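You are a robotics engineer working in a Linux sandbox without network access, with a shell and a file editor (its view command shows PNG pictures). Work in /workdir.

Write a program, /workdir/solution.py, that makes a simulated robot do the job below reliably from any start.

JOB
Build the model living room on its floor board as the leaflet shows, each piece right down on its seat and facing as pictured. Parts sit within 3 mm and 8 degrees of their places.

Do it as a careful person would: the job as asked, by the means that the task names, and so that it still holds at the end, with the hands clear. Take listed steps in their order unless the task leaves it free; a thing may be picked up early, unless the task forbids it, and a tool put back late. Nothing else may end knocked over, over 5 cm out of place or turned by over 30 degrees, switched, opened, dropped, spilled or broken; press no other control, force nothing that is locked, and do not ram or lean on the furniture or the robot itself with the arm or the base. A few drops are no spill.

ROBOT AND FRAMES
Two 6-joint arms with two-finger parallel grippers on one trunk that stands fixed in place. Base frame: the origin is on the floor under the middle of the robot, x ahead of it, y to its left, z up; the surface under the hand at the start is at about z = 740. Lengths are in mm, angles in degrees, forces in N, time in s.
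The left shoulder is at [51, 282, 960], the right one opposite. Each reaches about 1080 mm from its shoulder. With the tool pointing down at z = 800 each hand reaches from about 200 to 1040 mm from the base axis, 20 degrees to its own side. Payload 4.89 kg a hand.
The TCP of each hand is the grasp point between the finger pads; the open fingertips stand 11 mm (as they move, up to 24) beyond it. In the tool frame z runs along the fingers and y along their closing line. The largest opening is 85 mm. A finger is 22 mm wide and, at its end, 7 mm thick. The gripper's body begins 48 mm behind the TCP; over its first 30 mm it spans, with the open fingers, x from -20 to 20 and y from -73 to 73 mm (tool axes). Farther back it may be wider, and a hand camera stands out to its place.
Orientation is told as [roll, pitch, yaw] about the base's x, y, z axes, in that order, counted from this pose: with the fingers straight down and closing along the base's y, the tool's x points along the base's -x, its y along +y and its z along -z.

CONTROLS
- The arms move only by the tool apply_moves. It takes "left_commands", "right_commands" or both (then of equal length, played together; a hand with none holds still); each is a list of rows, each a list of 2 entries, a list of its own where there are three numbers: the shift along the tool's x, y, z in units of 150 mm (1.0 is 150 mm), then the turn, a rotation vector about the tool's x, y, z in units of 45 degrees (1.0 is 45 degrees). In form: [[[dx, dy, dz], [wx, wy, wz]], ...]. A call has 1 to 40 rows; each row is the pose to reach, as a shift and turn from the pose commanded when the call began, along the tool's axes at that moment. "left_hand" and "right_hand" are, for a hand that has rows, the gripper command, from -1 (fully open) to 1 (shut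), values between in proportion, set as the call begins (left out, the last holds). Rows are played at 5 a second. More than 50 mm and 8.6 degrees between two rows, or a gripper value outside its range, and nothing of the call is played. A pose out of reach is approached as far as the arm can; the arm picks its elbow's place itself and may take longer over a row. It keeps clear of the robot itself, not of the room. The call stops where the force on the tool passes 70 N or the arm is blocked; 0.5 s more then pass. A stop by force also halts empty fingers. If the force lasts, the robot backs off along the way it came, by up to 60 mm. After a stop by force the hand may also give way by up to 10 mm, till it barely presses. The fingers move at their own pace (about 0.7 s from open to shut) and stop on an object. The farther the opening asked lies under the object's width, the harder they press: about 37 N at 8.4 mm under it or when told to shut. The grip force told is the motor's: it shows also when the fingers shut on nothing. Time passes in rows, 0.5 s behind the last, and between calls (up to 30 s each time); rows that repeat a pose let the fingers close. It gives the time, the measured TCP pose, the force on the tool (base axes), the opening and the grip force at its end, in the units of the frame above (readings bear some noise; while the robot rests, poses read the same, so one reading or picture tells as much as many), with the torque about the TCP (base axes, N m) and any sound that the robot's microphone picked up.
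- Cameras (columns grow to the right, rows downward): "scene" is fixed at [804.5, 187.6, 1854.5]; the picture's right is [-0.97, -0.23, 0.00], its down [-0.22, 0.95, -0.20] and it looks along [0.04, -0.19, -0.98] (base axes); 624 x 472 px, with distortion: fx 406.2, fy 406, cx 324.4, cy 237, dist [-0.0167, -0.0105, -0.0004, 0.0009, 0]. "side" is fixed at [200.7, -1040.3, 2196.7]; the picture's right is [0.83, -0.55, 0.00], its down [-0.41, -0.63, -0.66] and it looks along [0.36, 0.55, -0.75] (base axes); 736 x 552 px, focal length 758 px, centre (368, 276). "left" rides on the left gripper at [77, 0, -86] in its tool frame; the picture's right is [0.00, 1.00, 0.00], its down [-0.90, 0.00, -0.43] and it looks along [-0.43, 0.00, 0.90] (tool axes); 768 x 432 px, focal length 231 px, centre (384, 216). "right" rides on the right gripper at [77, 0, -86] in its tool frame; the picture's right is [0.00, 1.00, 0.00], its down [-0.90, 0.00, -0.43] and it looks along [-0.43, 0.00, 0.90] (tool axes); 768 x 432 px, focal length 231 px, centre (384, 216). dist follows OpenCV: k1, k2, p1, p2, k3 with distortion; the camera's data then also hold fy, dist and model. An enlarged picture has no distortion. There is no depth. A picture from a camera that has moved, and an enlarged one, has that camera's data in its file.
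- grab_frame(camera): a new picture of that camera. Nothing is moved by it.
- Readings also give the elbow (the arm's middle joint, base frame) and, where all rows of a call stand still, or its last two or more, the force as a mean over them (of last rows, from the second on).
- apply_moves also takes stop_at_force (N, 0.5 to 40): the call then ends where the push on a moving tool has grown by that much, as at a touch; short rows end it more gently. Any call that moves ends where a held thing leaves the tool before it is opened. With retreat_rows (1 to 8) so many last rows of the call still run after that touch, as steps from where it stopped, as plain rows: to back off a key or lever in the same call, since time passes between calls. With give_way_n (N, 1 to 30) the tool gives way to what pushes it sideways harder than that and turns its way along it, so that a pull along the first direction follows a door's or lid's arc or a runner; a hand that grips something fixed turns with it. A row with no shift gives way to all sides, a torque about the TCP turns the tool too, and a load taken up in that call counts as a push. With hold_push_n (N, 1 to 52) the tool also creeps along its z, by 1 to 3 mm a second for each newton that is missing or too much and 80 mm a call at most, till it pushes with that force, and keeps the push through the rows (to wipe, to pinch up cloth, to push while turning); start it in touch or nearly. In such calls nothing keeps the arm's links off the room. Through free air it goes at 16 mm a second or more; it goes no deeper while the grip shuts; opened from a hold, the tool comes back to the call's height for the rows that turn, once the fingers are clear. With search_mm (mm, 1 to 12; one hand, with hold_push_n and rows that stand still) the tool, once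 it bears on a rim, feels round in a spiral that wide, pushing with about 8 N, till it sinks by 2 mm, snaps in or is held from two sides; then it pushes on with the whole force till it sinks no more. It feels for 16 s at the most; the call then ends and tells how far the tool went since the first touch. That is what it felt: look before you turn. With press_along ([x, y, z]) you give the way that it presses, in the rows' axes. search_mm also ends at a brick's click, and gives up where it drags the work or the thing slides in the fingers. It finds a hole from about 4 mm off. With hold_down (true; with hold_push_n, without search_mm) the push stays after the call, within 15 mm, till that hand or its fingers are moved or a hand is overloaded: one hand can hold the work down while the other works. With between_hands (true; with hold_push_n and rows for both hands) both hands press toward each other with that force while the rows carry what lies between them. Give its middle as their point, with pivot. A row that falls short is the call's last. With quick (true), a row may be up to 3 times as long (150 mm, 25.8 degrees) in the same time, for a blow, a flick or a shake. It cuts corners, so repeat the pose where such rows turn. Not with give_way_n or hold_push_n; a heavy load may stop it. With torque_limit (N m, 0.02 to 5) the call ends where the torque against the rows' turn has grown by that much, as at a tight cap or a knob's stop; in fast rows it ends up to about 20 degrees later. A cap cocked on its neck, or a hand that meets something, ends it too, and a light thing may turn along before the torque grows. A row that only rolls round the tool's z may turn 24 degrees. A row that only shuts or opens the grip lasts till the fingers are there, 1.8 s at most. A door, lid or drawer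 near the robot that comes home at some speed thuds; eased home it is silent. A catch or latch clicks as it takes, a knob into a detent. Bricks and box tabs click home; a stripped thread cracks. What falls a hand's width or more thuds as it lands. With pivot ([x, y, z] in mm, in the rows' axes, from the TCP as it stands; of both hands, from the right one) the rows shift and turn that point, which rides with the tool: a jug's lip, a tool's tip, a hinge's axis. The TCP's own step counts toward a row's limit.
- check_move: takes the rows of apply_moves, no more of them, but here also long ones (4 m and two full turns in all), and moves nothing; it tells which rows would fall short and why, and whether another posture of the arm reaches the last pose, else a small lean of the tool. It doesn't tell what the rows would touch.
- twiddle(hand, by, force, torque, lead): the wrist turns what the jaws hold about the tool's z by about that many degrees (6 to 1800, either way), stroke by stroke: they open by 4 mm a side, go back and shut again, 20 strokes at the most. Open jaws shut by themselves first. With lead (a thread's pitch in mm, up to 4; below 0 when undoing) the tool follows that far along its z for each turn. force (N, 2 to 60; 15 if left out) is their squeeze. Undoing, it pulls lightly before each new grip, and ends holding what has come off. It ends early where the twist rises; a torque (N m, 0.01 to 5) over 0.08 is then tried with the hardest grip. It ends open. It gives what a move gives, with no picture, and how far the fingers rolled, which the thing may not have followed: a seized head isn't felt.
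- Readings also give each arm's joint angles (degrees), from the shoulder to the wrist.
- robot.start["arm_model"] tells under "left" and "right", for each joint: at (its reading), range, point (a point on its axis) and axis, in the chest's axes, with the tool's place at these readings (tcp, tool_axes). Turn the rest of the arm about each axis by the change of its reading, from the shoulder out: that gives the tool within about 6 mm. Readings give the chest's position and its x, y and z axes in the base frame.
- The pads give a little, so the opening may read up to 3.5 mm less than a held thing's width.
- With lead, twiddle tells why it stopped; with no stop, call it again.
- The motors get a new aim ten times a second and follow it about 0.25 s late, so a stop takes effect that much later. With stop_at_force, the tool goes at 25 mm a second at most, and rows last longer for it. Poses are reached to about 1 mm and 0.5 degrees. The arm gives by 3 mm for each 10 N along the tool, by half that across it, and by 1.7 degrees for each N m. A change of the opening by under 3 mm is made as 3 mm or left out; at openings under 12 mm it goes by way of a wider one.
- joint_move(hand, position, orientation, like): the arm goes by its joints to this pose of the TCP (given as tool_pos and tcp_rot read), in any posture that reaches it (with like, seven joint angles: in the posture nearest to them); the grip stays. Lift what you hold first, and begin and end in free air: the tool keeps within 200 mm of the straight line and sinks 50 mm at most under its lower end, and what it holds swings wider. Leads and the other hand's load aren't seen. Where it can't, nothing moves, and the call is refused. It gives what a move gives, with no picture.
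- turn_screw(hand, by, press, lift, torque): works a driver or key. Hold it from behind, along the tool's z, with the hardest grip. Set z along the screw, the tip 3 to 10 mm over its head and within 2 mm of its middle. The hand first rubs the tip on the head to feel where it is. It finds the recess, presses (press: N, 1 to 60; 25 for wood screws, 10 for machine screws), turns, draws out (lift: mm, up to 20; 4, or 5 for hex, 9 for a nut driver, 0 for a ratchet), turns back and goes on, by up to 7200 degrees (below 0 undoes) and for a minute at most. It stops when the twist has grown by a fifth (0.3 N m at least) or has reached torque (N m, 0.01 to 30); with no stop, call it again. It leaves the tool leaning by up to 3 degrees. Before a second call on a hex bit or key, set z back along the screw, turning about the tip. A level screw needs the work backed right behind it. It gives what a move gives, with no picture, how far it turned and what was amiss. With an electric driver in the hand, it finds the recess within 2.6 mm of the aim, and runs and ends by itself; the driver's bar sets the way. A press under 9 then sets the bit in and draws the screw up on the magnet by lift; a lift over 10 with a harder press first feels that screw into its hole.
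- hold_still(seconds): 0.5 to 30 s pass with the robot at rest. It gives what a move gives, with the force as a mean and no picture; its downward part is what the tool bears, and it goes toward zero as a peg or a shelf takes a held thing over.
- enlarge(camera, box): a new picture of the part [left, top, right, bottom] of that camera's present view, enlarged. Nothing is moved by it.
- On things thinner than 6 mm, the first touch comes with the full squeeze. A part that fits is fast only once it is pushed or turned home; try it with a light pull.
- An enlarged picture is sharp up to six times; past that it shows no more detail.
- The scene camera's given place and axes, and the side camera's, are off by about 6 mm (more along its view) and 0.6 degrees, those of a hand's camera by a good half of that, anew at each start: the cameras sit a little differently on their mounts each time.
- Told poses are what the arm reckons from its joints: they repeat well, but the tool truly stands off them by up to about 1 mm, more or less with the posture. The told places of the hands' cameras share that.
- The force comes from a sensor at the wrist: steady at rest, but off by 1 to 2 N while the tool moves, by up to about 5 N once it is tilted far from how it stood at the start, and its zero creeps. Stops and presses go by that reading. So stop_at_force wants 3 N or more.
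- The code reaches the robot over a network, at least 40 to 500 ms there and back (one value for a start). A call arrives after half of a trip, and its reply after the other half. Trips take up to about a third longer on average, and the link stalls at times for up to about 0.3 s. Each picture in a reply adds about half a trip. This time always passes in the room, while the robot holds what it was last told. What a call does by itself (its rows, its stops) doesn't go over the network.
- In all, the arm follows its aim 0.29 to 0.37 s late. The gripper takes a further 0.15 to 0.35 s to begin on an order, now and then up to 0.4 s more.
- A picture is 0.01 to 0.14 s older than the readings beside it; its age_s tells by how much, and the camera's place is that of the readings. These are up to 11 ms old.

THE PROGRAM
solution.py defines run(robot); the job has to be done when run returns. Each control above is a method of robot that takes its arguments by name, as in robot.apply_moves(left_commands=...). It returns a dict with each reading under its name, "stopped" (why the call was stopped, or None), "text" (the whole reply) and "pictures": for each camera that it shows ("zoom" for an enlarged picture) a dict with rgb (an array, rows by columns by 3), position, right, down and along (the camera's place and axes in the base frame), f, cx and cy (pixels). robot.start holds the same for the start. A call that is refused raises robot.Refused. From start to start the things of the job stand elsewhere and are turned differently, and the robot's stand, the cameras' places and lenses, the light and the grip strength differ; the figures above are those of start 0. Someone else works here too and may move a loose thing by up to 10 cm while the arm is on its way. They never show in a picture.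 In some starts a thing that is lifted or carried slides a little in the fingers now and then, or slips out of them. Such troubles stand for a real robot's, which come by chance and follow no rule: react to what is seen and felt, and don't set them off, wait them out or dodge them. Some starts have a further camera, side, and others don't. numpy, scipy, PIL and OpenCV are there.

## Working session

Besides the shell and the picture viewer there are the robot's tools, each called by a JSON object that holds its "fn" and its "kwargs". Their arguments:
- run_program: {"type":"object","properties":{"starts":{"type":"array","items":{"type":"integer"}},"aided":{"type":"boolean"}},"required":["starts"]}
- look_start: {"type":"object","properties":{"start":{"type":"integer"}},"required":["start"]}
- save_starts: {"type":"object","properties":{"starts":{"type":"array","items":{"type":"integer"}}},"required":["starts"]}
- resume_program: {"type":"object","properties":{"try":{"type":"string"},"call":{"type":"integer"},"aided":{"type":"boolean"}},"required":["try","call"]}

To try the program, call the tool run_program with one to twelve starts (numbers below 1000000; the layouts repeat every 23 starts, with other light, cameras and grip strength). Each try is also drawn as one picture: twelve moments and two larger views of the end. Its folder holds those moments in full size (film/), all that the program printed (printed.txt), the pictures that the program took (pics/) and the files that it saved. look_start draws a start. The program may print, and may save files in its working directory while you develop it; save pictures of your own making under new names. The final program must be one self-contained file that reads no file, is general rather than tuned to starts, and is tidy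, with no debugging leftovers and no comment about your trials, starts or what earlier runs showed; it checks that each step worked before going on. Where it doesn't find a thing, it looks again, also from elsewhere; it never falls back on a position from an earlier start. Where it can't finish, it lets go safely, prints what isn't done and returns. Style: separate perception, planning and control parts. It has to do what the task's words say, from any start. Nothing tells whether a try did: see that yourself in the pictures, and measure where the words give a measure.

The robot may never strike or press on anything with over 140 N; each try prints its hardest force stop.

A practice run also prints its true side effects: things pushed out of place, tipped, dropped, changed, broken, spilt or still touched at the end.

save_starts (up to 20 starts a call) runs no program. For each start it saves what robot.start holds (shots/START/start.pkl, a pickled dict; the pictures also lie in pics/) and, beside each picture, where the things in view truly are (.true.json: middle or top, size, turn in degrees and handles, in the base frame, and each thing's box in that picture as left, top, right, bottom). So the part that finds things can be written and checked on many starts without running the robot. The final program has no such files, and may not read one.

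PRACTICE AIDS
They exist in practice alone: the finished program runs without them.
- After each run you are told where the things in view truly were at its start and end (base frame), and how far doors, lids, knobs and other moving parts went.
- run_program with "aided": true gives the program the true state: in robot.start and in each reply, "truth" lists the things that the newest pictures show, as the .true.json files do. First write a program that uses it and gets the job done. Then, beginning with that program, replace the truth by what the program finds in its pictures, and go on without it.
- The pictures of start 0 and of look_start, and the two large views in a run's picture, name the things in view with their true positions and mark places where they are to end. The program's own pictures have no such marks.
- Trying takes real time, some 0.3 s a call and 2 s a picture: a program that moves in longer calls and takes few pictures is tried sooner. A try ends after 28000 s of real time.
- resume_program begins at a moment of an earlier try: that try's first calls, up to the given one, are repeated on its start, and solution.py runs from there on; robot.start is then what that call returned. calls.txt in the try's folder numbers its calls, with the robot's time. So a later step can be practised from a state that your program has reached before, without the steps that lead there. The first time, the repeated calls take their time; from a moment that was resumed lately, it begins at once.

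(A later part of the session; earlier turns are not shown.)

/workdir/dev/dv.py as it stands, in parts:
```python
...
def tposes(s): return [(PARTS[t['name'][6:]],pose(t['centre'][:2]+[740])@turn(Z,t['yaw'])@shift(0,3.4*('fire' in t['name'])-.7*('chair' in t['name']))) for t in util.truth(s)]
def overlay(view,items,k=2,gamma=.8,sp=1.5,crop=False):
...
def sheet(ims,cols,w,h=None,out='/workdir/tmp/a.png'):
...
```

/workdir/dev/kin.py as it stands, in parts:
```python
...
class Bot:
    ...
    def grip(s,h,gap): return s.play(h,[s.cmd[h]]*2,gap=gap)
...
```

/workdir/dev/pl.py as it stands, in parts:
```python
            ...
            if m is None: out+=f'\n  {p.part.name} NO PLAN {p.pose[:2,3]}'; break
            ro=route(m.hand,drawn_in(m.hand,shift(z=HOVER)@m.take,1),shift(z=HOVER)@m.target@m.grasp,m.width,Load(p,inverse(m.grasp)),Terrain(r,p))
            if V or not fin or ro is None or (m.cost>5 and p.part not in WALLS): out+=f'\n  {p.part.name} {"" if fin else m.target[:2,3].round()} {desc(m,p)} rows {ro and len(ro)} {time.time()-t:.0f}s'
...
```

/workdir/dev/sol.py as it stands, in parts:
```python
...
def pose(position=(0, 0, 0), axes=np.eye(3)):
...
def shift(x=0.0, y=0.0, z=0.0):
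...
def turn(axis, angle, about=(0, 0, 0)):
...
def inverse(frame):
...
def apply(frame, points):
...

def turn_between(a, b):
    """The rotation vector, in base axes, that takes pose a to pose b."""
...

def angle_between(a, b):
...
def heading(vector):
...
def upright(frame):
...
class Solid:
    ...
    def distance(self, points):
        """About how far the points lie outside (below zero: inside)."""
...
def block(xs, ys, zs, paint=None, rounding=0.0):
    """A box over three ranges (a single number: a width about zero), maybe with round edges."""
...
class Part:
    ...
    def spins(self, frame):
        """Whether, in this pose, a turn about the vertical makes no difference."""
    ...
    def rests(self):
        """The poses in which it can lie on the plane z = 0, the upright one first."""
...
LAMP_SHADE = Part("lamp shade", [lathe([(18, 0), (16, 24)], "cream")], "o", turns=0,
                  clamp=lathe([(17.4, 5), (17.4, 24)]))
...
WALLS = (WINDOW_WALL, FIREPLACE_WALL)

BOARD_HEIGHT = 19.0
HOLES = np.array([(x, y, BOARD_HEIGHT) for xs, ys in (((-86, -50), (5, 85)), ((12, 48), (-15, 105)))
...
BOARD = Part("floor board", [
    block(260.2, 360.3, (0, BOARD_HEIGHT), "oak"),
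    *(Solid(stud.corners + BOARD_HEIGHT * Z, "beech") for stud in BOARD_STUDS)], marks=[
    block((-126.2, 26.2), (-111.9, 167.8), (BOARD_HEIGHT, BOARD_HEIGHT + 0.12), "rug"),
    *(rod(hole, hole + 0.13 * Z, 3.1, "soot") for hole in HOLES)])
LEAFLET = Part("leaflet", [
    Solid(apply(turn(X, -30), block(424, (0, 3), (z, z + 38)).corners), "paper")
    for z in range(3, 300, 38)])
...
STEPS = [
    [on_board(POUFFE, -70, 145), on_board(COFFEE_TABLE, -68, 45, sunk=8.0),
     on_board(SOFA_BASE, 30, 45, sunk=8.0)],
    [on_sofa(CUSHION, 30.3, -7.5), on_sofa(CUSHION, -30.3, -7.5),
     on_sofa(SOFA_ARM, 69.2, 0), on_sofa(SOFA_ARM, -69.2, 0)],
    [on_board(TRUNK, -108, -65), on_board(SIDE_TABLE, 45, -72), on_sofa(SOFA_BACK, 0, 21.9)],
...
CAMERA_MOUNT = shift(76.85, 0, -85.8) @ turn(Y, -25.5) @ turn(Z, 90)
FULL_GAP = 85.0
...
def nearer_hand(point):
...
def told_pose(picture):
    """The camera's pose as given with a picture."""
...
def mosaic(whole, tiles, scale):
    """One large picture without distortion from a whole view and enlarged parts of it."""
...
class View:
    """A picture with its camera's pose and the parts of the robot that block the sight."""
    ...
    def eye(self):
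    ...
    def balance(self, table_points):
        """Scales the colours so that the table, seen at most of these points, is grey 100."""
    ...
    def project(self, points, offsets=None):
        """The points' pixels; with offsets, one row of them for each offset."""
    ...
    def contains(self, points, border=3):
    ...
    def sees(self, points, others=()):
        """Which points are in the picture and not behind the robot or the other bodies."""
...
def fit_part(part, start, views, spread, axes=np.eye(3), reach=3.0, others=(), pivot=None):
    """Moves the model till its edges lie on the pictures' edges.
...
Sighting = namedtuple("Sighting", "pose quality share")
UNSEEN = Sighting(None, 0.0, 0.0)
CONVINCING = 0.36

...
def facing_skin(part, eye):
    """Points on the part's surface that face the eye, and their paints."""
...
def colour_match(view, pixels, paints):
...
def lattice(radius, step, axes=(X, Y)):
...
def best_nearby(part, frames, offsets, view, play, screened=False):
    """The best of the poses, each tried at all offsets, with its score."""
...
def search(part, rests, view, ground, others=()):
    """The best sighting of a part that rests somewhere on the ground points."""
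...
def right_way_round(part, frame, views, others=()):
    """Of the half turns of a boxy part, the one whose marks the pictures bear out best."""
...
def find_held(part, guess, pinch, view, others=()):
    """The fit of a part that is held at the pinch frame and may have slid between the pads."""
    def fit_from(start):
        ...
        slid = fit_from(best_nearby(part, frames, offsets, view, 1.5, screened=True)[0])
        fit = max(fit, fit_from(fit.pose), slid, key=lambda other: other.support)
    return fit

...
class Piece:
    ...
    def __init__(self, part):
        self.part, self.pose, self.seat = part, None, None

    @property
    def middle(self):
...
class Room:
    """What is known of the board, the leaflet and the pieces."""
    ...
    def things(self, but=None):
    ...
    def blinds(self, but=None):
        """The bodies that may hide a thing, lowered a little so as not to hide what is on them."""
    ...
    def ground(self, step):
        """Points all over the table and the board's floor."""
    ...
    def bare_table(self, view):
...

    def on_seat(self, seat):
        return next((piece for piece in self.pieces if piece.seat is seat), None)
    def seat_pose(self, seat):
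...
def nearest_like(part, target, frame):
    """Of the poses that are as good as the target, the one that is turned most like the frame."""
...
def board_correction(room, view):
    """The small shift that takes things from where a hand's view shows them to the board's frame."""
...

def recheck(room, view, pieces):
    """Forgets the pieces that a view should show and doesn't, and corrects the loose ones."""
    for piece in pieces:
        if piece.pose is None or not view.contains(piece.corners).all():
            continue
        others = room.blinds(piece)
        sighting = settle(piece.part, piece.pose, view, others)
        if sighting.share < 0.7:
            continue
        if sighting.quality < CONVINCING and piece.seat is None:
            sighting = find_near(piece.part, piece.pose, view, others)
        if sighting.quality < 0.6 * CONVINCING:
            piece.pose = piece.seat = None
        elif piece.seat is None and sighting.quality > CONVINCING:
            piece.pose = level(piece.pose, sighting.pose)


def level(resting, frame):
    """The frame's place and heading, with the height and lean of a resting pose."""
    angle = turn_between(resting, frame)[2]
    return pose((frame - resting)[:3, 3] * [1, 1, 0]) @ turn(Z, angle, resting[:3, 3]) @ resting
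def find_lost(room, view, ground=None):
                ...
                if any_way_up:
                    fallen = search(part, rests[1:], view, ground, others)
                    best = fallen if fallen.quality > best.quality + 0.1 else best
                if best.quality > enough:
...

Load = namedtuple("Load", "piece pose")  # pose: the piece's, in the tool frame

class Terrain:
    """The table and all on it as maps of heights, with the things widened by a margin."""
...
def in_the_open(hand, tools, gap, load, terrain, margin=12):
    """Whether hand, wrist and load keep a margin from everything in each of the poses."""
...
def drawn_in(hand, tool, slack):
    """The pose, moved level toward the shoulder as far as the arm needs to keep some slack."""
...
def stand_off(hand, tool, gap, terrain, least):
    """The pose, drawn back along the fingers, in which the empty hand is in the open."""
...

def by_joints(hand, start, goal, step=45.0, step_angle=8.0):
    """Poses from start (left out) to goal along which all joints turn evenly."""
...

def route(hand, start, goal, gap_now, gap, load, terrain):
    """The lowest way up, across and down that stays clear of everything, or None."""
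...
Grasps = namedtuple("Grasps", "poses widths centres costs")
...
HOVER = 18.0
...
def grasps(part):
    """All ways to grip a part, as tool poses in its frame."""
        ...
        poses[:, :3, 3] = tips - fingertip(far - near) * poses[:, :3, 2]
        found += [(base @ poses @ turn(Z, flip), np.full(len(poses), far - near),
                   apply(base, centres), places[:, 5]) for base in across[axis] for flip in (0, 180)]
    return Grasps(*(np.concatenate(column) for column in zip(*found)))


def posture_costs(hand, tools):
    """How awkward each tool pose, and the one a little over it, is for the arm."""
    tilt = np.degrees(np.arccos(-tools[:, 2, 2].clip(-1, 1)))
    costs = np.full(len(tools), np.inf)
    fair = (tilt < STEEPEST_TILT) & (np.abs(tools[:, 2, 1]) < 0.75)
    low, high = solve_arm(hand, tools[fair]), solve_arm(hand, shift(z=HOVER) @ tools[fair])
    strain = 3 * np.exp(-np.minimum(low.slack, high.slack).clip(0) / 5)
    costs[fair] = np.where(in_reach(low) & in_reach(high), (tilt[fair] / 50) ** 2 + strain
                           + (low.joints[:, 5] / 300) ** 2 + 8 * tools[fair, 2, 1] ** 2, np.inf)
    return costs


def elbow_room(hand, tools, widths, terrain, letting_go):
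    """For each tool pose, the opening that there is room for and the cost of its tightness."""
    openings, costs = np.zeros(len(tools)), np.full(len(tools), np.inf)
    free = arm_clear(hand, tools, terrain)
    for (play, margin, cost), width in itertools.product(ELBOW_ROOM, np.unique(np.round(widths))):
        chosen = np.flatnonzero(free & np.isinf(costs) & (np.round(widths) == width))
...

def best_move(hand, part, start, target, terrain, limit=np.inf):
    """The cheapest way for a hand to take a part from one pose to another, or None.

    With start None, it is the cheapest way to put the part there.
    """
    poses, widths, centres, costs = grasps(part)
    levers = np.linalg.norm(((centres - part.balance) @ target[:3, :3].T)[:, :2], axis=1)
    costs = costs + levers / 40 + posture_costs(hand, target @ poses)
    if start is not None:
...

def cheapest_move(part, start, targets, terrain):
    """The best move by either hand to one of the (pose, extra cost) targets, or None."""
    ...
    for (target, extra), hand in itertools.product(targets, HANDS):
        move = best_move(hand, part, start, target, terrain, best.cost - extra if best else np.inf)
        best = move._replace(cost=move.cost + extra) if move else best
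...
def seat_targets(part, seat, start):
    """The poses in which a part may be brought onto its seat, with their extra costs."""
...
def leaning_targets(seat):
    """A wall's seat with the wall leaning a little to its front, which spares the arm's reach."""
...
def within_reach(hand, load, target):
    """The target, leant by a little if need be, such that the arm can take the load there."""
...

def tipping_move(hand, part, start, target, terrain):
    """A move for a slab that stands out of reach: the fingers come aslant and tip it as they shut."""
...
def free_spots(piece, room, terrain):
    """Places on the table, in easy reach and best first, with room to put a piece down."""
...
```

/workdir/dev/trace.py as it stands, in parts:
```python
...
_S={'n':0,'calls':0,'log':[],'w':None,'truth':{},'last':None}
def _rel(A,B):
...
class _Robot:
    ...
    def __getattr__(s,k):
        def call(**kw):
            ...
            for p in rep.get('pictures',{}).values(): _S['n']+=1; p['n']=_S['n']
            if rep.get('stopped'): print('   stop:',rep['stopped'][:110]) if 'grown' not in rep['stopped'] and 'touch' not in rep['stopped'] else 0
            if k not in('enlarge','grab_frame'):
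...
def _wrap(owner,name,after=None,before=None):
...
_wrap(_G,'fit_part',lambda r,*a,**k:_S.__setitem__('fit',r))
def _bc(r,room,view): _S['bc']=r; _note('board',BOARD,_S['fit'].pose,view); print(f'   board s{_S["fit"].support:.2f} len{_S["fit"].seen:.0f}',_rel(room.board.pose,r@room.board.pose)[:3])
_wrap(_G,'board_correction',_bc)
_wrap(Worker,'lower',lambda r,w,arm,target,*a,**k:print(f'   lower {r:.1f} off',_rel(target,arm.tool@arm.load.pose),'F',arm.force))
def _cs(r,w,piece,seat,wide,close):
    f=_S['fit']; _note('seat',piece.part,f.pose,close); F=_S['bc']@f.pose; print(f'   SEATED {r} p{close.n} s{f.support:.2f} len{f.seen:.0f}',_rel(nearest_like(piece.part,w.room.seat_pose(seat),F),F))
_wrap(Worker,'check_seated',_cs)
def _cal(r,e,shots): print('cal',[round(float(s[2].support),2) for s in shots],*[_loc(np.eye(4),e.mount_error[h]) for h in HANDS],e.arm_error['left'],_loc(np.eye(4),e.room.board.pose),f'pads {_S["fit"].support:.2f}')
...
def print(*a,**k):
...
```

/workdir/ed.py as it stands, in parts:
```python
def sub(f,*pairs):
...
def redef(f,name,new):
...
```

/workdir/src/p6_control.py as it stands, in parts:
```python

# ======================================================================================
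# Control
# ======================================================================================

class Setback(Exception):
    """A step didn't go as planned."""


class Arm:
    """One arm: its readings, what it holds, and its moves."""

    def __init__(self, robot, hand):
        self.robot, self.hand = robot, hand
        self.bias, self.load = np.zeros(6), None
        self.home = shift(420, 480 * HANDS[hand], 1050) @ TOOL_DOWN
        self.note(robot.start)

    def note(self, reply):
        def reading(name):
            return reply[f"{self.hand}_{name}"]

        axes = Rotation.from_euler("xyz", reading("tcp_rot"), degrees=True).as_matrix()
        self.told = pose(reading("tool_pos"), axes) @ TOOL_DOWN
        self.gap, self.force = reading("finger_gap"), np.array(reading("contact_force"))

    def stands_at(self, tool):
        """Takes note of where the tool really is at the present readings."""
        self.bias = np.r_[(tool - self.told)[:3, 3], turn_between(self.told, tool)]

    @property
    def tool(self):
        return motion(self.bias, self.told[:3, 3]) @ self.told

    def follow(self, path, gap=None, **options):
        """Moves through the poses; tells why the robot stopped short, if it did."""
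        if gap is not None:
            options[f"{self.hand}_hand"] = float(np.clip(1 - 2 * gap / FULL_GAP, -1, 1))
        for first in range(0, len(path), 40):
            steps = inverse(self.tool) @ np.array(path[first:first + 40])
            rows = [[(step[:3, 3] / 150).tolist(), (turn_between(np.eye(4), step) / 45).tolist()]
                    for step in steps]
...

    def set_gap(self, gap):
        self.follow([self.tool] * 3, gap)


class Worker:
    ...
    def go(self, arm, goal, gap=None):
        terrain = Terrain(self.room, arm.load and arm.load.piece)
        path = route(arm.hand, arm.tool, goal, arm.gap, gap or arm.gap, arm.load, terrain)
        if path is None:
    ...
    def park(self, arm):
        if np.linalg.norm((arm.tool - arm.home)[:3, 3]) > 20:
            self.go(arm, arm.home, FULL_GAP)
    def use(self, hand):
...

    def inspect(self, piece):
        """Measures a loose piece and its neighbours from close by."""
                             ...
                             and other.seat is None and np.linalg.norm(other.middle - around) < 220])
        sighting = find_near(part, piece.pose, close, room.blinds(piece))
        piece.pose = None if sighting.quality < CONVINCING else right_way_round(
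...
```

View /workdir/tmp/a.png

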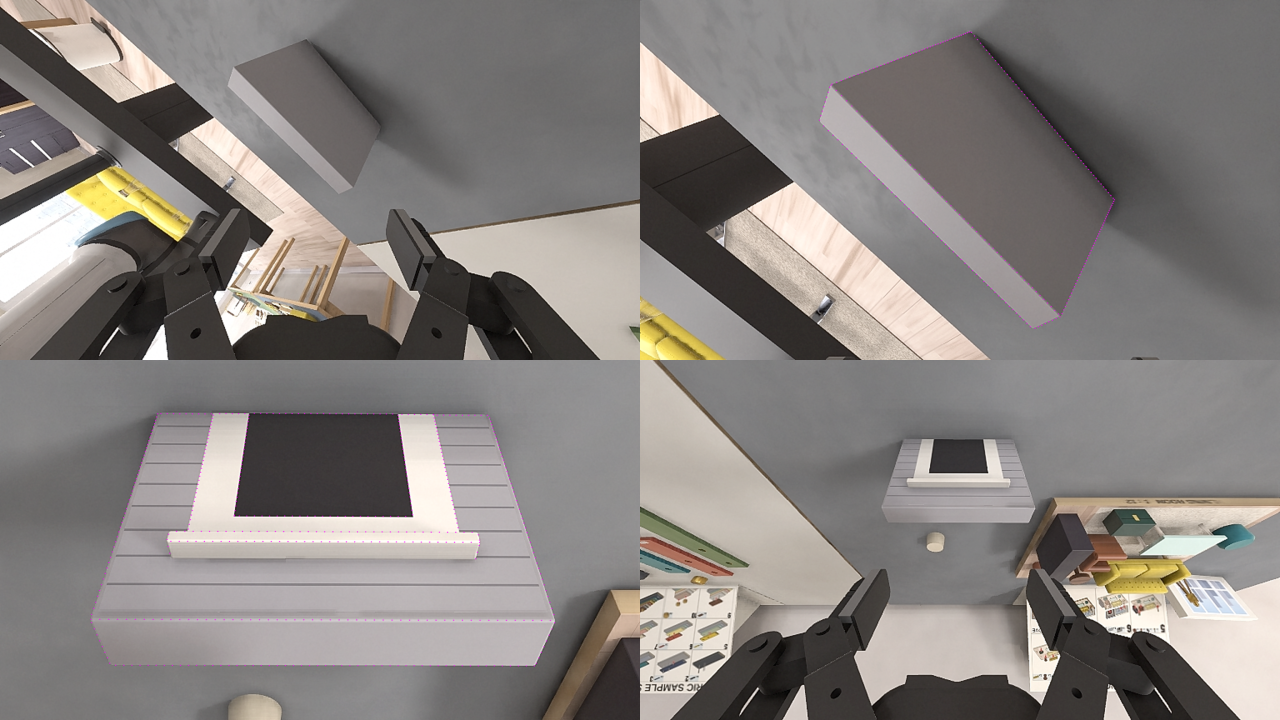

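```bash
cd /workdir && python3 - <<'E'
import util
for t in util.truth(2): print(t['name'],t['centre'],t['size'] if 'size' in t else t)
E
head -3 runs/010_start2/trace.txt; grep -E "lower|SEATED" runs/010_start2/trace.txt | cut -c1-110 | head -36
```

```text
model window wall [1029.0, 244.0, 797.0] [212.0, 20.0, 115.0]
model fireplace wall [1074.0, -311.0, 797.0] [132.0, 27.0, 115.0]
model sofa base [627.0, 194.0, 759.0] [154.0, 58.0, 39.0]
model sofa arm [846.0, 383.0, 753.0] [15.0, 58.0, 26.0]
model seat cushion [850.0, 173.0, 746.0] [59.0, 42.0, 13.0]
model sofa arm [785.0, 308.0, 753.0] [15.0, 58.0, 26.0]
model seat cushion [934.0, 235.0, 746.0] [59.0, 42.0, 13.0]
model sofa back [938.0, 356.0, 761.0] [120.0, 14.0, 42.0]
model coffee table [642.0, -223.0, 760.0] [100.0, 52.0, 40.0]
model sideboard [983.0, -366.0, 775.0] [108.0, 32.0, 70.0]
model armchair [663.0, -364.0, 766.0] [56.0, 55.0, 53.0]
model trunk [980.0, -515.0, 755.0] [50.0, 30.0, 31.0]
model pouffe [801.0, -324.0, 755.0] [40.0, 40.0, 31.0]
model side table [737.0, -392.0, 762.0] [40.0, 40.0, 45.0]
model tree [762.0, -506.0, 772.0] [28.0, 28.0, 64.0]
model lamp stand [884.0, -302.0, 788.0] [34.0, 34.0, 97.0]
   search leaflet x1 q0.59 [1095.6   28.3  740.3] [0.0 0.0 1.0]
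cal [0.86, 0.84, 0.86, 0.88, 0.92, 0.87] [ 0.8  0.2  1.1 -0.3 -0.1 -0.2] [ 0.4  2.2  2.7 -0.2  0.3 -0.2] [-0.3  0.2  0.3] [864.6 -73.8 740.2   0.0  -0.0   0.1] pads 0.73
   search pouffe x1 q0.61 [ 801.6 -322.9  740.1] [ 0.0 -0.0  1.0]
   lower 0.9 off [ 0.0  0.2  0.9  0.1  0.3 -0.0] F [ 0.1 -0.2  0.1]
   SEATED True p25 s1.00 len174 [ 0.2 -0.2  0.8  0.0  0.1  0.0]
   lower 3.2 off [-0.4 -0.1  3.2  0.0  0.2 -0.0] F [0.0 0.2 0.8]
   SEATED False p34 s0.98 len311 [ 0.0  0.0  3.3  0.2  0.1 -0.0]
   lower 3.7 off [ 0.4 -0.1  3.7  0.0 -0.2  0.2] F [0.1 0.4 1.0]
   SEATED False p43 s0.97 len1090 [0.3 0.3 3.4 0.1 0.0 0.1]
   lower -1.1 off [-0.5 -0.2 -1.1  0.2  0.3  0.1] F [ 0.1 -0.3 -0.2]
   lower 4.2 off [ 0.2  0.2  4.2  0.1  0.2 -0.4] F [0.4 0.0 0.6]
   SEATED False p59 s1.00 len211 [ 0.8  0.4  3.5  0.4  0.1 -0.3]
   lower 3.6 off [ 0.1  0.0  3.6 -0.2 -0.1  0.1] F [ 0.2 -0.2  1.4]
   SEATED False p68 s0.99 len214 [ 0.0 -0.2  3.4 -0.3  0.0  0.1]
   lower 3.7 off [-0.0  0.7  3.7 -0.4  0.0  0.1] F [ 1.1 -0.2  0.0]
   SEATED True p77 s0.72 len184 [ 0.4 -0.8  1.3 -2.1 -0.1  0.1]
   lower 4.2 off [ 0.3  0.2  4.2  0.1 -0.2  0.3] F [-0.4 -1.0  1.0]
   SEATED False p86 s0.92 len181 [ 0.3  0.8  3.0 -0.1 -0.1  0.4]
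   lower 0.5 off [-0.3  0.2  0.5  0.1  0.2 -0.3] F [ 0.2 -0.2  1.0]
   SEATED True p95 s1.00 len308 [-0.3  0.2  0.3  0.1  0.0 -0.2]
   lower 0.3 off [ 0.2  0.3  0.3 -0.1 -0.0 -0.5] F [-0.3  0.0  1.1]
   SEATED True p104 s1.00 len268 [ 0.2  0.2  0.5 -0.0  0.2  0.0]
   lower 3.9 off [ 0.2 -0.1  3.9  0.0 -0.1 -0.2] F [-0.5 -0.5  0.0]
   SEATED False p113 s0.97 len298 [ 0.6 -0.3  3.5 -0.4  0.0 -0.2]
   lower 0.3 off [ 0.6  0.1  0.3  0.1 -0.1  0.2] F [-0.9 -1.1  1.4]
   SEATED True p122 s0.99 len588 [-0.7  0.6 -0.4 -0.1  0.2 -0.2]
   lower 0.2 off [ 1.2  0.1  0.2 -0.2 -0.1  0.2] F [-1.3 -0.8  1.3]
   SEATED True p131 s1.00 len449 [ 0.8 -0.1 -0.1 -0.0  0.0  0.2]
   lower 1.1 off [-0.1 -0.2  1.1  0.1  0.0  0.0] F [-0.5 -0.5  1.9]
   SEATED True p140 s0.99 len136 [-0.1  0.2  0.3  0.1  0.1  0.0]
   lower 0.6 off [ 0.2 -0.0  0.6 -0.0 -0.0 -0.1] F [-0.6  0.2  1.1]
   SEATED True p149 s0.81 len579 [-0.1  0.2  0.4  0.1  0.3 -0.2]
   lower 1.2 off [ 0.9  0.2  1.2  0.1 -0.2 -0.0] F [-0.3 -0.4  0.8]
   lower -1.5 off [-0.6  0.7 -1.5  0.3 -0.0  0.1] F [-1.7  0.4  0.7]
   SEATED True p177 s1.00 len605 [ 0.2 -0.8 -0.0 -0.2  0.1  0.1]
   lower -0.5 off [ 0.9 -0.2 -0.5 -0.2 -0.2  0.3] F [ 0.0 -0.4  0.4]
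   lower 0.7 off [ 0.6 -0.3  0.7 -0.4 -0.2  0.1] F [ 0.2 -0.6  0.2]
   SEATED True p205 s0.86 len2705 [-0.1  0.7  0.0 -0.0  0.4  0.5]
   lower 0.2 off [ 0.4 -0.1  0.2  0.1 -0.2  0.0] F [-1.4 -1.0  2.2]
```

```bash
cd /workdir && cp -r src tmp/src_v1 && python3 - <<'E'
from ed import *
sub('p2','BOARD_HEIGHT = 19.0','BOARD_HEIGHT = 19.6','-68, 45, sunk=8.0','-68, 45, sunk=4.7','30, 45, sunk=8.0','30, 45, sunk=4.7')
# ---- perception
redef('p4a','judge','''
def judge(part, fit, view, others=(), lenience=0.0):
    """How well edges and colours bear a fit out, and how much of the part is in sight.

    lenience, from 0 to 1, is how far wrong colours are put down to shade or glare.
    """
    skin, paints = facing_skin(part, apply(inverse(fit.pose), view.eye))
    skin = apply(fit.pose, skin)
    seen = view.sees(skin, others)
    colour = colour_match(view, view.project(skin[seen]), paints[seen])
    quality = fit.support * (lenience + (1 - lenience) * colour)
    return Sighting(fit.pose, quality, seen.sum() / max(len(seen), 1))
''')
redef('p4a','settle','''
def settle(part, guess, view, others=(), reach=4.0, lenience=0.0):
    """Fits a part that rests on something level."""
    spread = (reach, reach, 0.3, 0.05, 0.05, 0.05 if part.spins(guess) else 6)
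    fit = fit_part(part, guess, [view], spread, reach=reach, others=others)
    return judge(part, fit, view, others, lenience)
''')
redef('p4a','find_near','''
def find_near(part, guess, view, others=(), radii=(9, 24), lenience=0.7):
    """The sighting of a resting part that is thought to be close to a pose."""
    middle, step = apply(guess, part.middle), np.clip(100 / part.radius, 1, 4)
    best = settle(part, guess, view, others, 2.5, lenience)
    for radius in radii:
        angles = np.arange(-(radius // 3), radius // 3 + 1) * step
        if part.turns > 2 and upright(guess):
            angles = np.arange(-180, 180, 15) / part.turns
        frames = [guess] if part.spins(guess) else [turn(Z, a, middle) @ guess for a in angles]
        nearby = best_nearby(part, frames, lattice(radius, 1.5), view, 1.2)[0]
        best = max(best, settle(part, nearby, view, others, 2.5, lenience),
                   key=lambda sighting: sighting.quality)
        if best.quality > 0.8:
            break
    return best
''')
sub('p4a','''        fit = max(fit, fit_from(fit.pose), slid, key=lambda other: other.support)
''','''        fit = max(fit, fit_from(fit.pose), key=lambda other: other.support)
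        if slid.support > fit.support + 0.08 and slid.seen > 0.5 * fit.seen:
            fit = slid
''','CONVINCING = 0.36','CONVINCING, CONVINCING_NEARBY = 0.36, 0.55')
redef('p4b','recheck','''
def recheck(room, view, pieces):
    """Corrects the loose pieces by a view; those it should show and doesn't are lost or unseated."""
    for piece in pieces:
        if piece.pose is None or not view.contains(piece.corners).all():
            continue
        others = room.blinds(piece)
        sighting = settle(piece.part, piece.pose, view, others, lenience=0.3)
        if sighting.share < 0.7:
            continue
        if piece.seat is not None:
            piece.seat = piece.seat if sighting.quality > 0.6 * CONVINCING else None
            continue
        if sighting.quality < CONVINCING_NEARBY:
            sighting = find_near(piece.part, piece.pose, view, others, [9], 0.3)
        if sighting.quality < 0.6 * CONVINCING:
            piece.pose = None
        elif sighting.quality > CONVINCING:
            piece.pose = level(piece.pose, sighting.pose)
''')
sub('p4b','''        self.part, self.pose, self.seat = part, None, None
''','''        self.part, self.pose, self.seat = part, None, None
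        self.failed_grasps = []
''','''    def on_seat(self, seat):''','''    def lost(self):
        return [piece for piece in self.pieces if piece.pose is None]

    def on_seat(self, seat):''',
'''                    fallen = search(part, rests[1:], view, ground, others)
''','''                    low = [rest for rest in rests[1:] if apply(rest, part.balance)[2] < 33]
                    fallen = search(part, low, view, ground, others)
''')
# ---- planning
sub('p5','def route(hand, start, goal, gap_now, gap, load, terrain):','def route(hand, start, goal, gap, load, terrain):',
'''        found += [(base @ poses @ turn(Z, flip), np.full(len(poses), far - near),
                   apply(base, centres), places[:, 5]) for base in across[axis] for flip in (0, 180)]
    return Grasps(*(np.concatenate(column) for column in zip(*found)))
''','''        found += [(base @ poses @ turn(Z, flip), np.full(len(poses), far - near),
                   apply(base, centres), places[:, 5]) for base in across[axis] for flip in (0, 180)]
    poses, widths, centres, costs = (np.concatenate(column) for column in zip(*found))
    return Grasps(poses, widths, centres, costs + 2 * ~shows_a_corner(part, poses))


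def shows_a_corner(part, tools):
    """Whether the hand's camera sees an end of a held part, and so where along it the grip is."""
    corners = block(*np.transpose([part.middle - part.size / 2, part.middle + part.size / 2])).corners
    local = (corners - tools[:, None, :3, 3]) @ tools[:, :3, :3]
    bearing = np.degrees(np.arctan2(*(local - CAMERA_MOUNT[:3, 3]).T[::2])).T
    nearer_half = local[..., 2] <= np.median(local[..., 2], axis=1, keepdims=True)
    return ((bearing > -55) & (bearing < 12) & nearer_half).any(axis=1)


def grasps_for(piece):
    """The grasps of its part, with those like the ones that have failed made dearer."""
    poses, widths, centres, costs = grasps(piece.part)
    for failed in piece.failed_grasps:
        costs = costs + 2 * (np.sum(poses[:, :3, :3] * failed[:3, :3], axis=(1, 2)) > 2.9)
    return Grasps(poses, widths, centres, costs)
''',
'''def best_move(hand, part, start, target, terrain, limit=np.inf):
    """The cheapest way for a hand to take a part from one pose to another, or None.

    With start None, it is the cheapest way to put the part there.
    """
    poses, widths, centres, costs = grasps(part)
''','''def best_move(hand, piece, start, target, terrain, limit=np.inf):
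    """The cheapest way for a hand to take a piece from one pose to another, or None.

    With start None, it is the cheapest way to put the piece there.
    """
    part, (poses, widths, centres, costs) = piece.part, grasps_for(piece)
''','def cheapest_move(part, start, targets, terrain):','def cheapest_move(piece, start, targets, terrain):',
'best_move(hand, part, start, target, terrain, best.cost','best_move(hand, piece, start, target, terrain, best.cost',
'''def tipping_move(hand, part, start, target, terrain):''','''def tipping_move(piece, target, terrain):''',
'''    poses, widths, centres, costs = grasps(part)
    tools = start @ poses
''','''    hand, part, start = nearer_hand(piece.middle), piece.part, piece.pose
    poses, widths, centres, costs = grasps_for(piece)
    tools = start @ poses
''','''def by_joints(''','''def gate(hand, tool, gap, load, terrain):
    """The lowest pose over this one in which the hand and its load have some room all round."""
    poses = [drawn_in(hand, shift(z=up) @ tool, 2) for up in np.arange(HOVER, 160, 6)]
    return poses[in_the_open(hand, poses, gap, load, terrain, 8).argmax()]


def by_joints(''')
redef('p5','plan','''
def landing(hand, load, room):
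    """A pose on the table, upright if may be, where the hand can put its load down, or None."""
    piece, terrain = load.piece, Terrain(room, load.piece)
    for rest, spot in itertools.product(piece.part.rests(), free_spots(piece, room, terrain)):
        targets = np.array([pose(spot) @ turn(Z, angle) @ rest for angle in range(0, 360, 20)])
        tools = targets @ inverse(load.pose)
        costs = posture_costs(hand, tools) + elbow_room(
            hand, shift(z=3) @ tools, np.full(len(tools), load.width), terrain, True)[1]
        if np.isfinite(costs.min()):
            return targets[costs.argmin()]
    return None


def plan(piece, seat, room):
    """The next move for a piece and whether it leads to the seat or only to a better grip."""
    part, start, terrain = piece.part, piece.pose, Terrain(room, piece)

    def to_seat(frame):
        targets = leaning_targets(seat) if part in WALLS else seat_targets(
            part, seat, start if frame is None else frame)
        return cheapest_move(piece, frame, targets, terrain)

    def to_rest(frame, spot, rest):
        targets = [(pose(spot) @ turn(Z, angle) @ rest, 0) for angle in range(0, 360, 60)]
        return cheapest_move(piece, frame, targets, terrain)

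    ideal, direct = to_seat(None), to_seat(start)
    if ideal is None or direct and direct.cost < ideal.cost + 4.5:
        return direct, True
    spots = free_spots(piece, room, terrain)
    for spot, angle in itertools.product(spots if upright(start) else [], (0, -45, 45, -90, 90)):
        stop = pose(spot) @ turn(Z, heading(seat[:3, 0]) + angle)
        onward = to_seat(stop)
        if onward and onward.cost < ideal.cost + 4:
            move = (cheapest_move(piece, start, seat_targets(part, stop, start), terrain)
                    or tipping_move(piece, stop, terrain))
            if move and not (direct and direct.cost < max(move.cost, onward.cost) + 1.5):
                return move, False
    if direct or upright(start):
        return direct, True
    for spot, rest in itertools.product(spots[:2], part.rests()):
        move = to_rest(start, spot, rest)
        if move and (upright(rest) or to_rest(move.target, spot, np.eye(4))):
            return move, False
    return None, False
''')
sub('p5','Load = namedtuple("Load", "piece pose")','Load = namedtuple("Load", "piece pose width")')
E
python3 - <<'E'
import re
s=open('/workdir/src/p6_control.py').read()
i=s.index('    def inspect(self, piece):')
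s=s[:i]+'''    def inspect(self, piece, wide, close):
        """Measures a loose piece and its neighbours in views from close by."""
        room, part = self.room, piece.part
        recheck(room, wide, [other for other in room.things(piece) if other in room.pieces
                             and other.seat is None
                             and np.linalg.norm(other.middle - piece.middle) < 220])
        sighting = find_near(part, piece.pose, close, room.blinds(piece))
        if sighting.quality < CONVINCING_NEARBY:
            piece.pose = None
            raise Setback("it isn't where it was")
        piece.pose = right_way_round(part, level(piece.pose, sighting.pose), [close],
                                     room.blinds(piece))

    def check_seated(self, piece, seat, wide, close):
        """Whether the views show a piece right down on its seat; if so, that is noted."""
        room, part = self.room, piece.part
        place = nearest_like(part, room.seat_pose(seat), piece.pose)
        if distance(piece.pose, place) > 8 or angle_between(piece.pose, place) > 15:
            return False
        correction = board_correction(room, wide)
        fit = fit_part(part, inverse(correction) @ place, [close], (1, 1, 1.5, 1.5, 1.5, 2),
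                       others=room.blinds(piece))
        found = correction @ fit.pose
        place = nearest_like(part, place, found)
        if fit.support > 0.6 and distance(found, place) < 2.2 and angle_between(found, place) < 5:
            piece.pose, piece.seat = place, seat
        return piece.seat is seat

    def measure_load(self, arm, exactly):
        """The held piece's pose as the hand's camera shows it; exactly: taken against the board."""
        piece, others = arm.load.piece, self.room.blinds(arm.load.piece)
        wide = self.eyes.wide(arm)
        fit = find_held(piece.part, arm.tool @ arm.load.pose, arm.tool @ shift(z=10), wide, others)
        piece.pose = fit.pose
        if exactly:
            close = self.eyes.close(arm, wide, piece.corners, 6)
            fit = find_held(piece.part, fit.pose, arm.tool @ shift(z=10), close, others)
            piece.pose = fit.pose
        if fit.support < 0.45:
            raise Setback("it doesn't show between the fingers")
        arm.load = arm.load._replace(pose=inverse(arm.tool) @ fit.pose)
        if exactly:
            arm.stands_at(board_correction(self.room, wide) @ arm.tool)
        return arm.tool @ arm.load.pose

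    # ---- Handling

    def pick_up(self, arm, piece, move):
        room, part = self.room, piece.part
        ready = stand_off(arm.hand, move.take, move.opening, Terrain(room), 30)
        self.go(arm, ready, move.opening)
        close = self.eyes.close(arm, self.eyes.wide(arm), piece.corners, 12)
        sighting = find_near(part, piece.pose, close, room.blinds(piece), (6, 24))
        drift = level(piece.pose, sighting.pose) @ inverse(piece.pose)
        if (sighting.quality < 0.8 * CONVINCING_NEARBY
                or np.linalg.norm(apply(drift, piece.middle) - piece.middle) > 4):
            piece.pose = None
            raise Setback("it has been moved")
        piece.failed_grasps.append(move.grasp)
        take = pose(apply(drift, move.take[:3, 3]), move.take[:3, :3])
        if arm.through(drawn_in(arm.hand, take @ inverse(move.take) @ ready, 1),
                       drawn_in(arm.hand, take, 1), step=5, stop_at_force=5):
            arm.through(ready)
            piece.pose = None
            raise Setback("the fingers met something on their way to it")
        for gap in np.arange(move.opening - 18, move.width + 3, -5):
            arm.set_gap(gap)
        arm.set_gap(0)
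        if not -5 < arm.gap - move.width < 4:
            arm.set_gap(move.opening)
            arm.through(ready)
            piece.pose = None
            raise Setback("the fingers didn't shut on it")
        piece.failed_grasps.pop()
        arm.load = Load(piece, inverse(move.grasp), move.width)
        arm.reach(drawn_in(arm.hand, shift(z=HOVER) @ arm.tool, 2), step=9)
        self.measure_load(arm, False)

    def line_up(self, arm, target):
        """Brings the load over its target till the pictures agree; gives the target as aimed at."""
        piece = arm.load.piece
        self.go(arm, gate(arm.hand, arm.over(target, 0), arm.gap, arm.load,
                          Terrain(self.room, piece)))
        for _ in range(4):
            held = self.measure_load(arm, True)
            aim = within_reach(arm.hand, arm.load, nearest_like(piece.part, target, held))
            if aim is None:
                raise Setback("it can't be put down as it is held")
            hover = arm.over(aim, HOVER)
            if distance(hover, arm.tool) < 4 and angle_between(hover, arm.tool) < 3:
                break
            above = arm.over(aim, max(HOVER, (held - aim)[2, 3]))
            arm.reach(drawn_in(arm.hand, above, 1), hover, step=5, stop_at_force=6)
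        return aim

    def lower(self, arm, target, force):
        """Lowers the load till it bears; tells how high over its target it stopped."""
        arm.through(arm.over(target, 12), arm.over(target, -8), step=2, stop_at_force=force)
        return arm.height_over(target)

    def feel_for_seat(self, arm, target):
        """Rubs the load round on what it bears on till it drops in; tells how high it ends."""
        arm.follow([arm.tool] * 2, hold_push_n=16, search_mm=4,
                   press_along=(-Z @ arm.tool[:3, :3]).tolist())
        return arm.height_over(target)

    def let_go(self, arm, place, opening):
        arm.load.piece.pose, arm.load = place, None
        arm.set_gap(opening)
        self.back_off(arm)

    def set_down(self, arm, move):
        """Puts the load on the table, to take it anew."""
        target = self.line_up(arm, move.target)
        self.lower(arm, target, 4)
        self.let_go(arm, nearest_like(arm.load.piece.part, move.target, target), move.release)

    def mount(self, arm, move, seat):
        """Puts the load on its seat and looks whether it sits there."""
        piece = arm.load.piece
        for number in range(3):
            target = self.line_up(arm, move.target)
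            if (self.lower(arm, target, 12) < HOME_WITHIN
                    or number > 0 and self.feel_for_seat(arm, target) < HOME_WITHIN):
                break
            arm.reach(drawn_in(arm.hand, shift(z=HOVER - 5) @ arm.tool, 1), step=6)
        else:
            piece.failed_grasps.append(move.grasp)
            raise Setback("it won't go down on its seat")
        self.let_go(arm, nearest_like(piece.part, self.room.seat_pose(seat), target), move.release)
        wide = self.eyes.wide(arm)
        return self.check_seated(piece, seat, wide, self.eyes.close(arm, wide, piece.corners, 10))

    def put_aside(self, arm):
        """Sets the load down on the table by feel."""
        target = landing(arm.hand, arm.load, self.room)
        if target is None:
            raise Setback("there is no place to put it down")
        self.go(arm, drawn_in(arm.hand, arm.over(target, 45), 2))
        self.lower(arm, target, 4)
        self.let_go(arm, target, min(arm.load.width + 25, FULL_GAP))

    def recover(self):
        """Gets the hands empty and into the open after a setback."""
        for arm in self.arms.values():
            if arm.load or not in_the_open(arm.hand, arm.tool, arm.gap, None, Terrain(self.room), 30):
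                arm.through(drawn_in(arm.hand, shift(z=40) @ arm.tool, 3), step=10)
            if arm.load and arm.empty:
                arm.load.piece.pose, arm.load = None, None
            if arm.load:
                self.put_aside(arm)
'''
open('/workdir/src/p6_control.py','w').write(s)
E
python3 - <<'E'
from ed import *
sub('p1','''def turn_between(a, b):''','''def distance(a, b):
    return np.linalg.norm((b - a)[:3, 3])


def turn_between(a, b):''')
sub('p6','''class Setback(Exception):''','''HOME_WITHIN = 2.4


class Setback(Exception):''',
'''    def set_gap(self, gap):
        self.follow([self.tool] * 3, gap)
''','''    def reach(self, *poses, **options):
        """Like through, for a way on which nothing should stop the arm."""
        stopped = self.through(*poses, **options)
        if stopped:
            raise Setback(stopped)

    def set_gap(self, gap):
        self.follow([self.tool] * 3, gap)

    @property
    def empty(self):
        return self.gap < 1.5

    def over(self, target, height):
        """The tool pose that holds the load at a height over its target."""
        return shift(z=height) @ target @ inverse(self.load.pose)

    def height_over(self, target):
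        if self.empty:
            raise Setback("it has slipped out of the fingers")
        return (self.tool @ self.load.pose - target)[2, 3]
''','route(arm.hand, arm.tool, goal, arm.gap, gap or arm.gap, arm.load, terrain)','route(arm.hand, arm.tool, goal, gap or arm.gap, arm.load, terrain)',
'np.linalg.norm((arm.tool - arm.home)[:3, 3]) > 20','distance(arm.tool, arm.home) > 20',
'''        terrain = Terrain(self.room, arm.load and arm.load.piece)
''','''        if distance(arm.tool, goal) < 6 and angle_between(arm.tool, goal) < 4:
            return arm.reach(goal, gap=gap)
        terrain = Terrain(self.room, arm.load and arm.load.piece)
''')
open('src/p7_job.py','w').write('''

# ======================================================================================
# The job
# ======================================================================================

ATTEMPTS, MOVES_PER_ATTEMPT = 6, 5


def attempt(worker, seat, number):
    """Tries to bring a piece onto a seat, by way of the table if it needs another grip."""
    room, place = worker.room, worker.room.seat_pose(seat)
    loose = [piece for piece in room.pieces if piece.part is seat.part and piece.seat is None]
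    if all(piece.pose is None for piece in loose):
        worker.hunt(loose[0])
    piece = min((piece for piece in loose if piece.pose is not None),
                key=lambda piece: distance(piece.pose, place) + 300 * len(piece.failed_grasps))
    for _ in range(MOVES_PER_ATTEMPT):
        views, lost = worker.look_at(piece), room.lost()
        if worker.check_seated(piece, seat, *views):
            return
        worker.inspect(piece, *views)
        if room.lost() != lost and number < ATTEMPTS // 2:
            raise Setback("something near it has been moved")
        move, to_seat = plan(piece, place, room)
        if move is None:
            raise Setback("there is no way to grip it")
        arm = worker.use(move.hand)
        worker.pick_up(arm, piece, move)
        if not to_seat:
            worker.set_down(arm, move)
        elif worker.mount(arm, move, seat):
            return


def regroup(worker, setbacks):
    """After a setback: frees the hands and looks where everything is now."""
    for _ in range(3):
        try:
            worker.recover()
            return worker.survey()
        except setbacks as setback:
            print(f"While clearing the hands: {setback}")


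def open_seats(room, step):
    """The seats of a step that are free and whose carriers are in place."""
    carriers = [BOARD] + [piece.part for piece in room.pieces if piece.seat is not None]
    return [seat for seat in step if room.on_seat(seat) is None and seat.on in carriers]


def build(worker, setbacks):
    for step, number in itertools.product(STEPS, range(ATTEMPTS)):
        for seat in open_seats(worker.room, step):
            try:
                attempt(worker, seat, number)
            except setbacks as setback:
                print(f"{seat.part.name}: {setback}")
                regroup(worker, setbacks)


def run(robot):
    worker, setbacks = Worker(robot), (Setback, robot.Refused)
    try:
        worker.get_bearings()
        for _ in range(2):
            build(worker, setbacks)
            regroup(worker, setbacks)
            if all(piece.seat is not None for piece in worker.room.pieces):
                break
    except setbacks as setback:
        print(f"Giving up: {setback}")
    missing = [piece.part.name for piece in worker.room.pieces if piece.seat is None]
    print(f"Not in place: {', '.join(missing)}." if missing else "The model is built.")
''')
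sub('dev/trace.py',"if 'grown' not in rep['stopped'] and 'touch' not in rep['stopped'] else 0","if 'as much as was asked' not in rep['stopped'] else 0",
"def _cs(r,w,piece,seat,wide,close):\n","def _cs(r,w,piece,seat,wide,close):\n    if _S.pop('bcn',None)!=wide.n: return\n",
"def _bc(r,room,view): _S['bc']=r;","def _bc(r,room,view): _S['bc']=r; _S['bcn']=view.n;",
"def _cs(","_wrap(Worker,'feel_for_seat',lambda r,w,arm,target,*a,**k:print(f'   FEEL {r:.1f} off',_rel(target,arm.tool@arm.load.pose),'F',arm.force))\ndef _cs(")
sub('dev/pl.py',"Load(p,inverse(m.grasp))","Load(p,inverse(m.grasp),m.width)","shift(z=HOVER)@m.target@m.grasp,m.width","gate(m.hand,m.target@m.grasp,m.width,Load(p,inverse(m.grasp),m.width),Terrain(r,p)),m.width")
E
python3 build.py; cat dev/s1.py | head -30; ls shots/2
```

```text
from dv import *
ims=[]
for s in map(int,sys.argv[1:]):
    if s in(2,18):
        L=pickle.load(open(f'runs/009_start{s}/log.pkl','rb')); c=L[0][3]; tiles=[l[3] for l in L[1:5]]
    else: c=util.start(s)['pictures']['scene']; tiles=[]
    t0=time.time(); v=View(mosaic(c,tiles,2 if tiles else 1.5),told_pose(c))
    g=lattice(560,20)+[850,-50,740]; g=g[(np.abs(g[:,0]-850)<380)&v.contains(g)]; v.balance(g)
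    b=search(BOARD,[np.eye(4)],v,lattice(300,8)+[800,0,740]); t1=time.time()
    f=fit_part(BOARD,b.pose,[v],[8,8,8,.6,.6,.6],reach=4); B=shift(865,-75,740); v.camera=B@inverse(f.pose)@v.camera
    g=lattice(580,3)+[865,-75,740]; g=g[(np.abs(g[:,0]-865)<400)&((np.abs(g[:,0]-865)>130)|(np.abs(g[:,1]+75)>180))]
    l=search(LEAFLET,[np.eye(4)],v,lattice(200,8)+[1200,-75,740],[(BOARD.solids[:1],B)]); known=[(BOARD.solids[:1],B),(LEAFLET.solids,l.pose)]; items=[(BOARD,B),(LEAFLET,l.pose)]
    v.balance(g[::37][v.sees(g[::37],known)]); t2=time.time()
    out=f'{s} board {b.quality:.2f} leaflet {l.quality:.2f} {l.pose[:2,3].round()} {heading(l.pose[:3,0]):.0f} |'; T=tposes(s)
    for p in sorted((x.part for st in STEPS for x in st),key=lambda p:-p.radius):
        t=time.time(); r=search(p,[np.eye(4)],v,g,known)
        if r is None: out+=f' [{p.name} none]'; continue
        e=min([(np.linalg.norm(F[:3,3]-r.pose[:3,3]),min(angle_between(F,A) for A in p.likes(r.pose,2))) for q,F in T if q is p]or[(0,0)])
        out+=f' {r.quality:.2f}'+(f'[{p.name} {e[0]:.0f}mm {e[1]:.0f}d]' if e[0]>4 or e[1]>5 else '')+(f'({time.time()-t:.0f}s)' if time.time()-t>3 else '')
        if r.quality>.3: known.append((p.solids,r.pose)); items.append((p,r.pose))
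    print(out,f'{t1-t0:.0f} {t2-t1:.0f} {time.time()-t2:.0f}s',flush=True); ims.append(overlay(v,items,1,sp=4))
sheet(ims[:2],2,900,680)
pics
start.pkl
```

```bash
cd /workdir && cat > dev/leaf.py <<'E'
from dv import *
ims=[];out={}
for s in range(23):
    c=util.start(s)['pictures']['scene']; v=View(mosaic(c,[],2.5),told_pose(c)); r=Room(); v.balance(r.bare_table(v))
    b=search(BOARD,[np.eye(4)],v,r.ground(8)); r.board.pose=b.pose
    l=search(LEAFLET,[np.eye(4)],v,lattice(240,8)+b.pose[:3,3]+300*X,r.blinds()); r.leaflet.pose=l.pose
    C=shift(865,-75,740)@inverse(b.pose)
    sh=search(LAMP_SHADE,[np.eye(4)],v,r.ground(3),r.blinds()+[(p.solids,inverse(C)@F) for p,F in tposes(s)])
    out[s]=(C@l.pose,C@sh.pose if sh.quality>.4 else None)
    print(s,f'{b.quality:.2f} {l.quality:.2f}',out[s][0][:2,3].round(),round(heading(l.pose[:3,0])),f'{sh.quality:.2f}',end=' | ')
    ims.append(overlay(v,[(LEAFLET,l.pose)],1,sp=1,crop=True))
pickle.dump(out,open('dev/leaf.pkl','wb')); sheet(ims,12,125,300)
E
time python3 dev/leaf.py
```

```text
0 0.44 0.56 [1047.  -81.] -90 0.87 | 1 0.67 0.50 [1086.  -47.] -92 0.89 | 2 0.72 0.61 [1087.   13.] -89 0.91 | 3 0.47 0.60 [1086.  -80.] -89 0.82 | 4 0.76 0.81 [1086.  -84.] -92 0.88 | 5 0.45 0.61 [1091.   24.] -89 0.96 | 6 0.70 0.47 [1135.  -89.] -88 0.85 | 7 0.56 0.63 [1068.  -76.] -92 0.95 | 8 0.75 0.39 [1069.  -73.] -91 0.92 | 9 0.70 0.46 [1114. -133.] -89 0.85 | 10 0.39 0.48 [1072.  -30.] -90 0.89 | 11 0.73 0.51 [1083. -101.] -91 0.93 | 12 0.45 0.54 [1042.  -77.] -90 0.86 | 13 0.65 0.77 [1089.  -57.] -90 0.96 | 14 0.65 0.48 [1051.  -84.] -90 0.93 | 15 0.48 0.69 [1076.  -76.] -89 0.86 | 16 0.65 0.62 [1082.  -74.] -90 0.89 | 17 0.43 0.50 [1067.  -84.] -88 0.82 | 18 0.51 0.74 [1062.  -84.] -89 0.89 | 19 0.67 0.56 [1073.   -3.] -90 0.93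 | 20 0.66 0.50 [1112.  -42.] -90 0.87 | 21 0.36 0.59 [1085.  -76.] -89 0.93 | 22 0.51 0.48 [1081.  -70.] -90 0.94 | 
real	2m16.107s
user	2m13.719s
sys	0m2.785s
```

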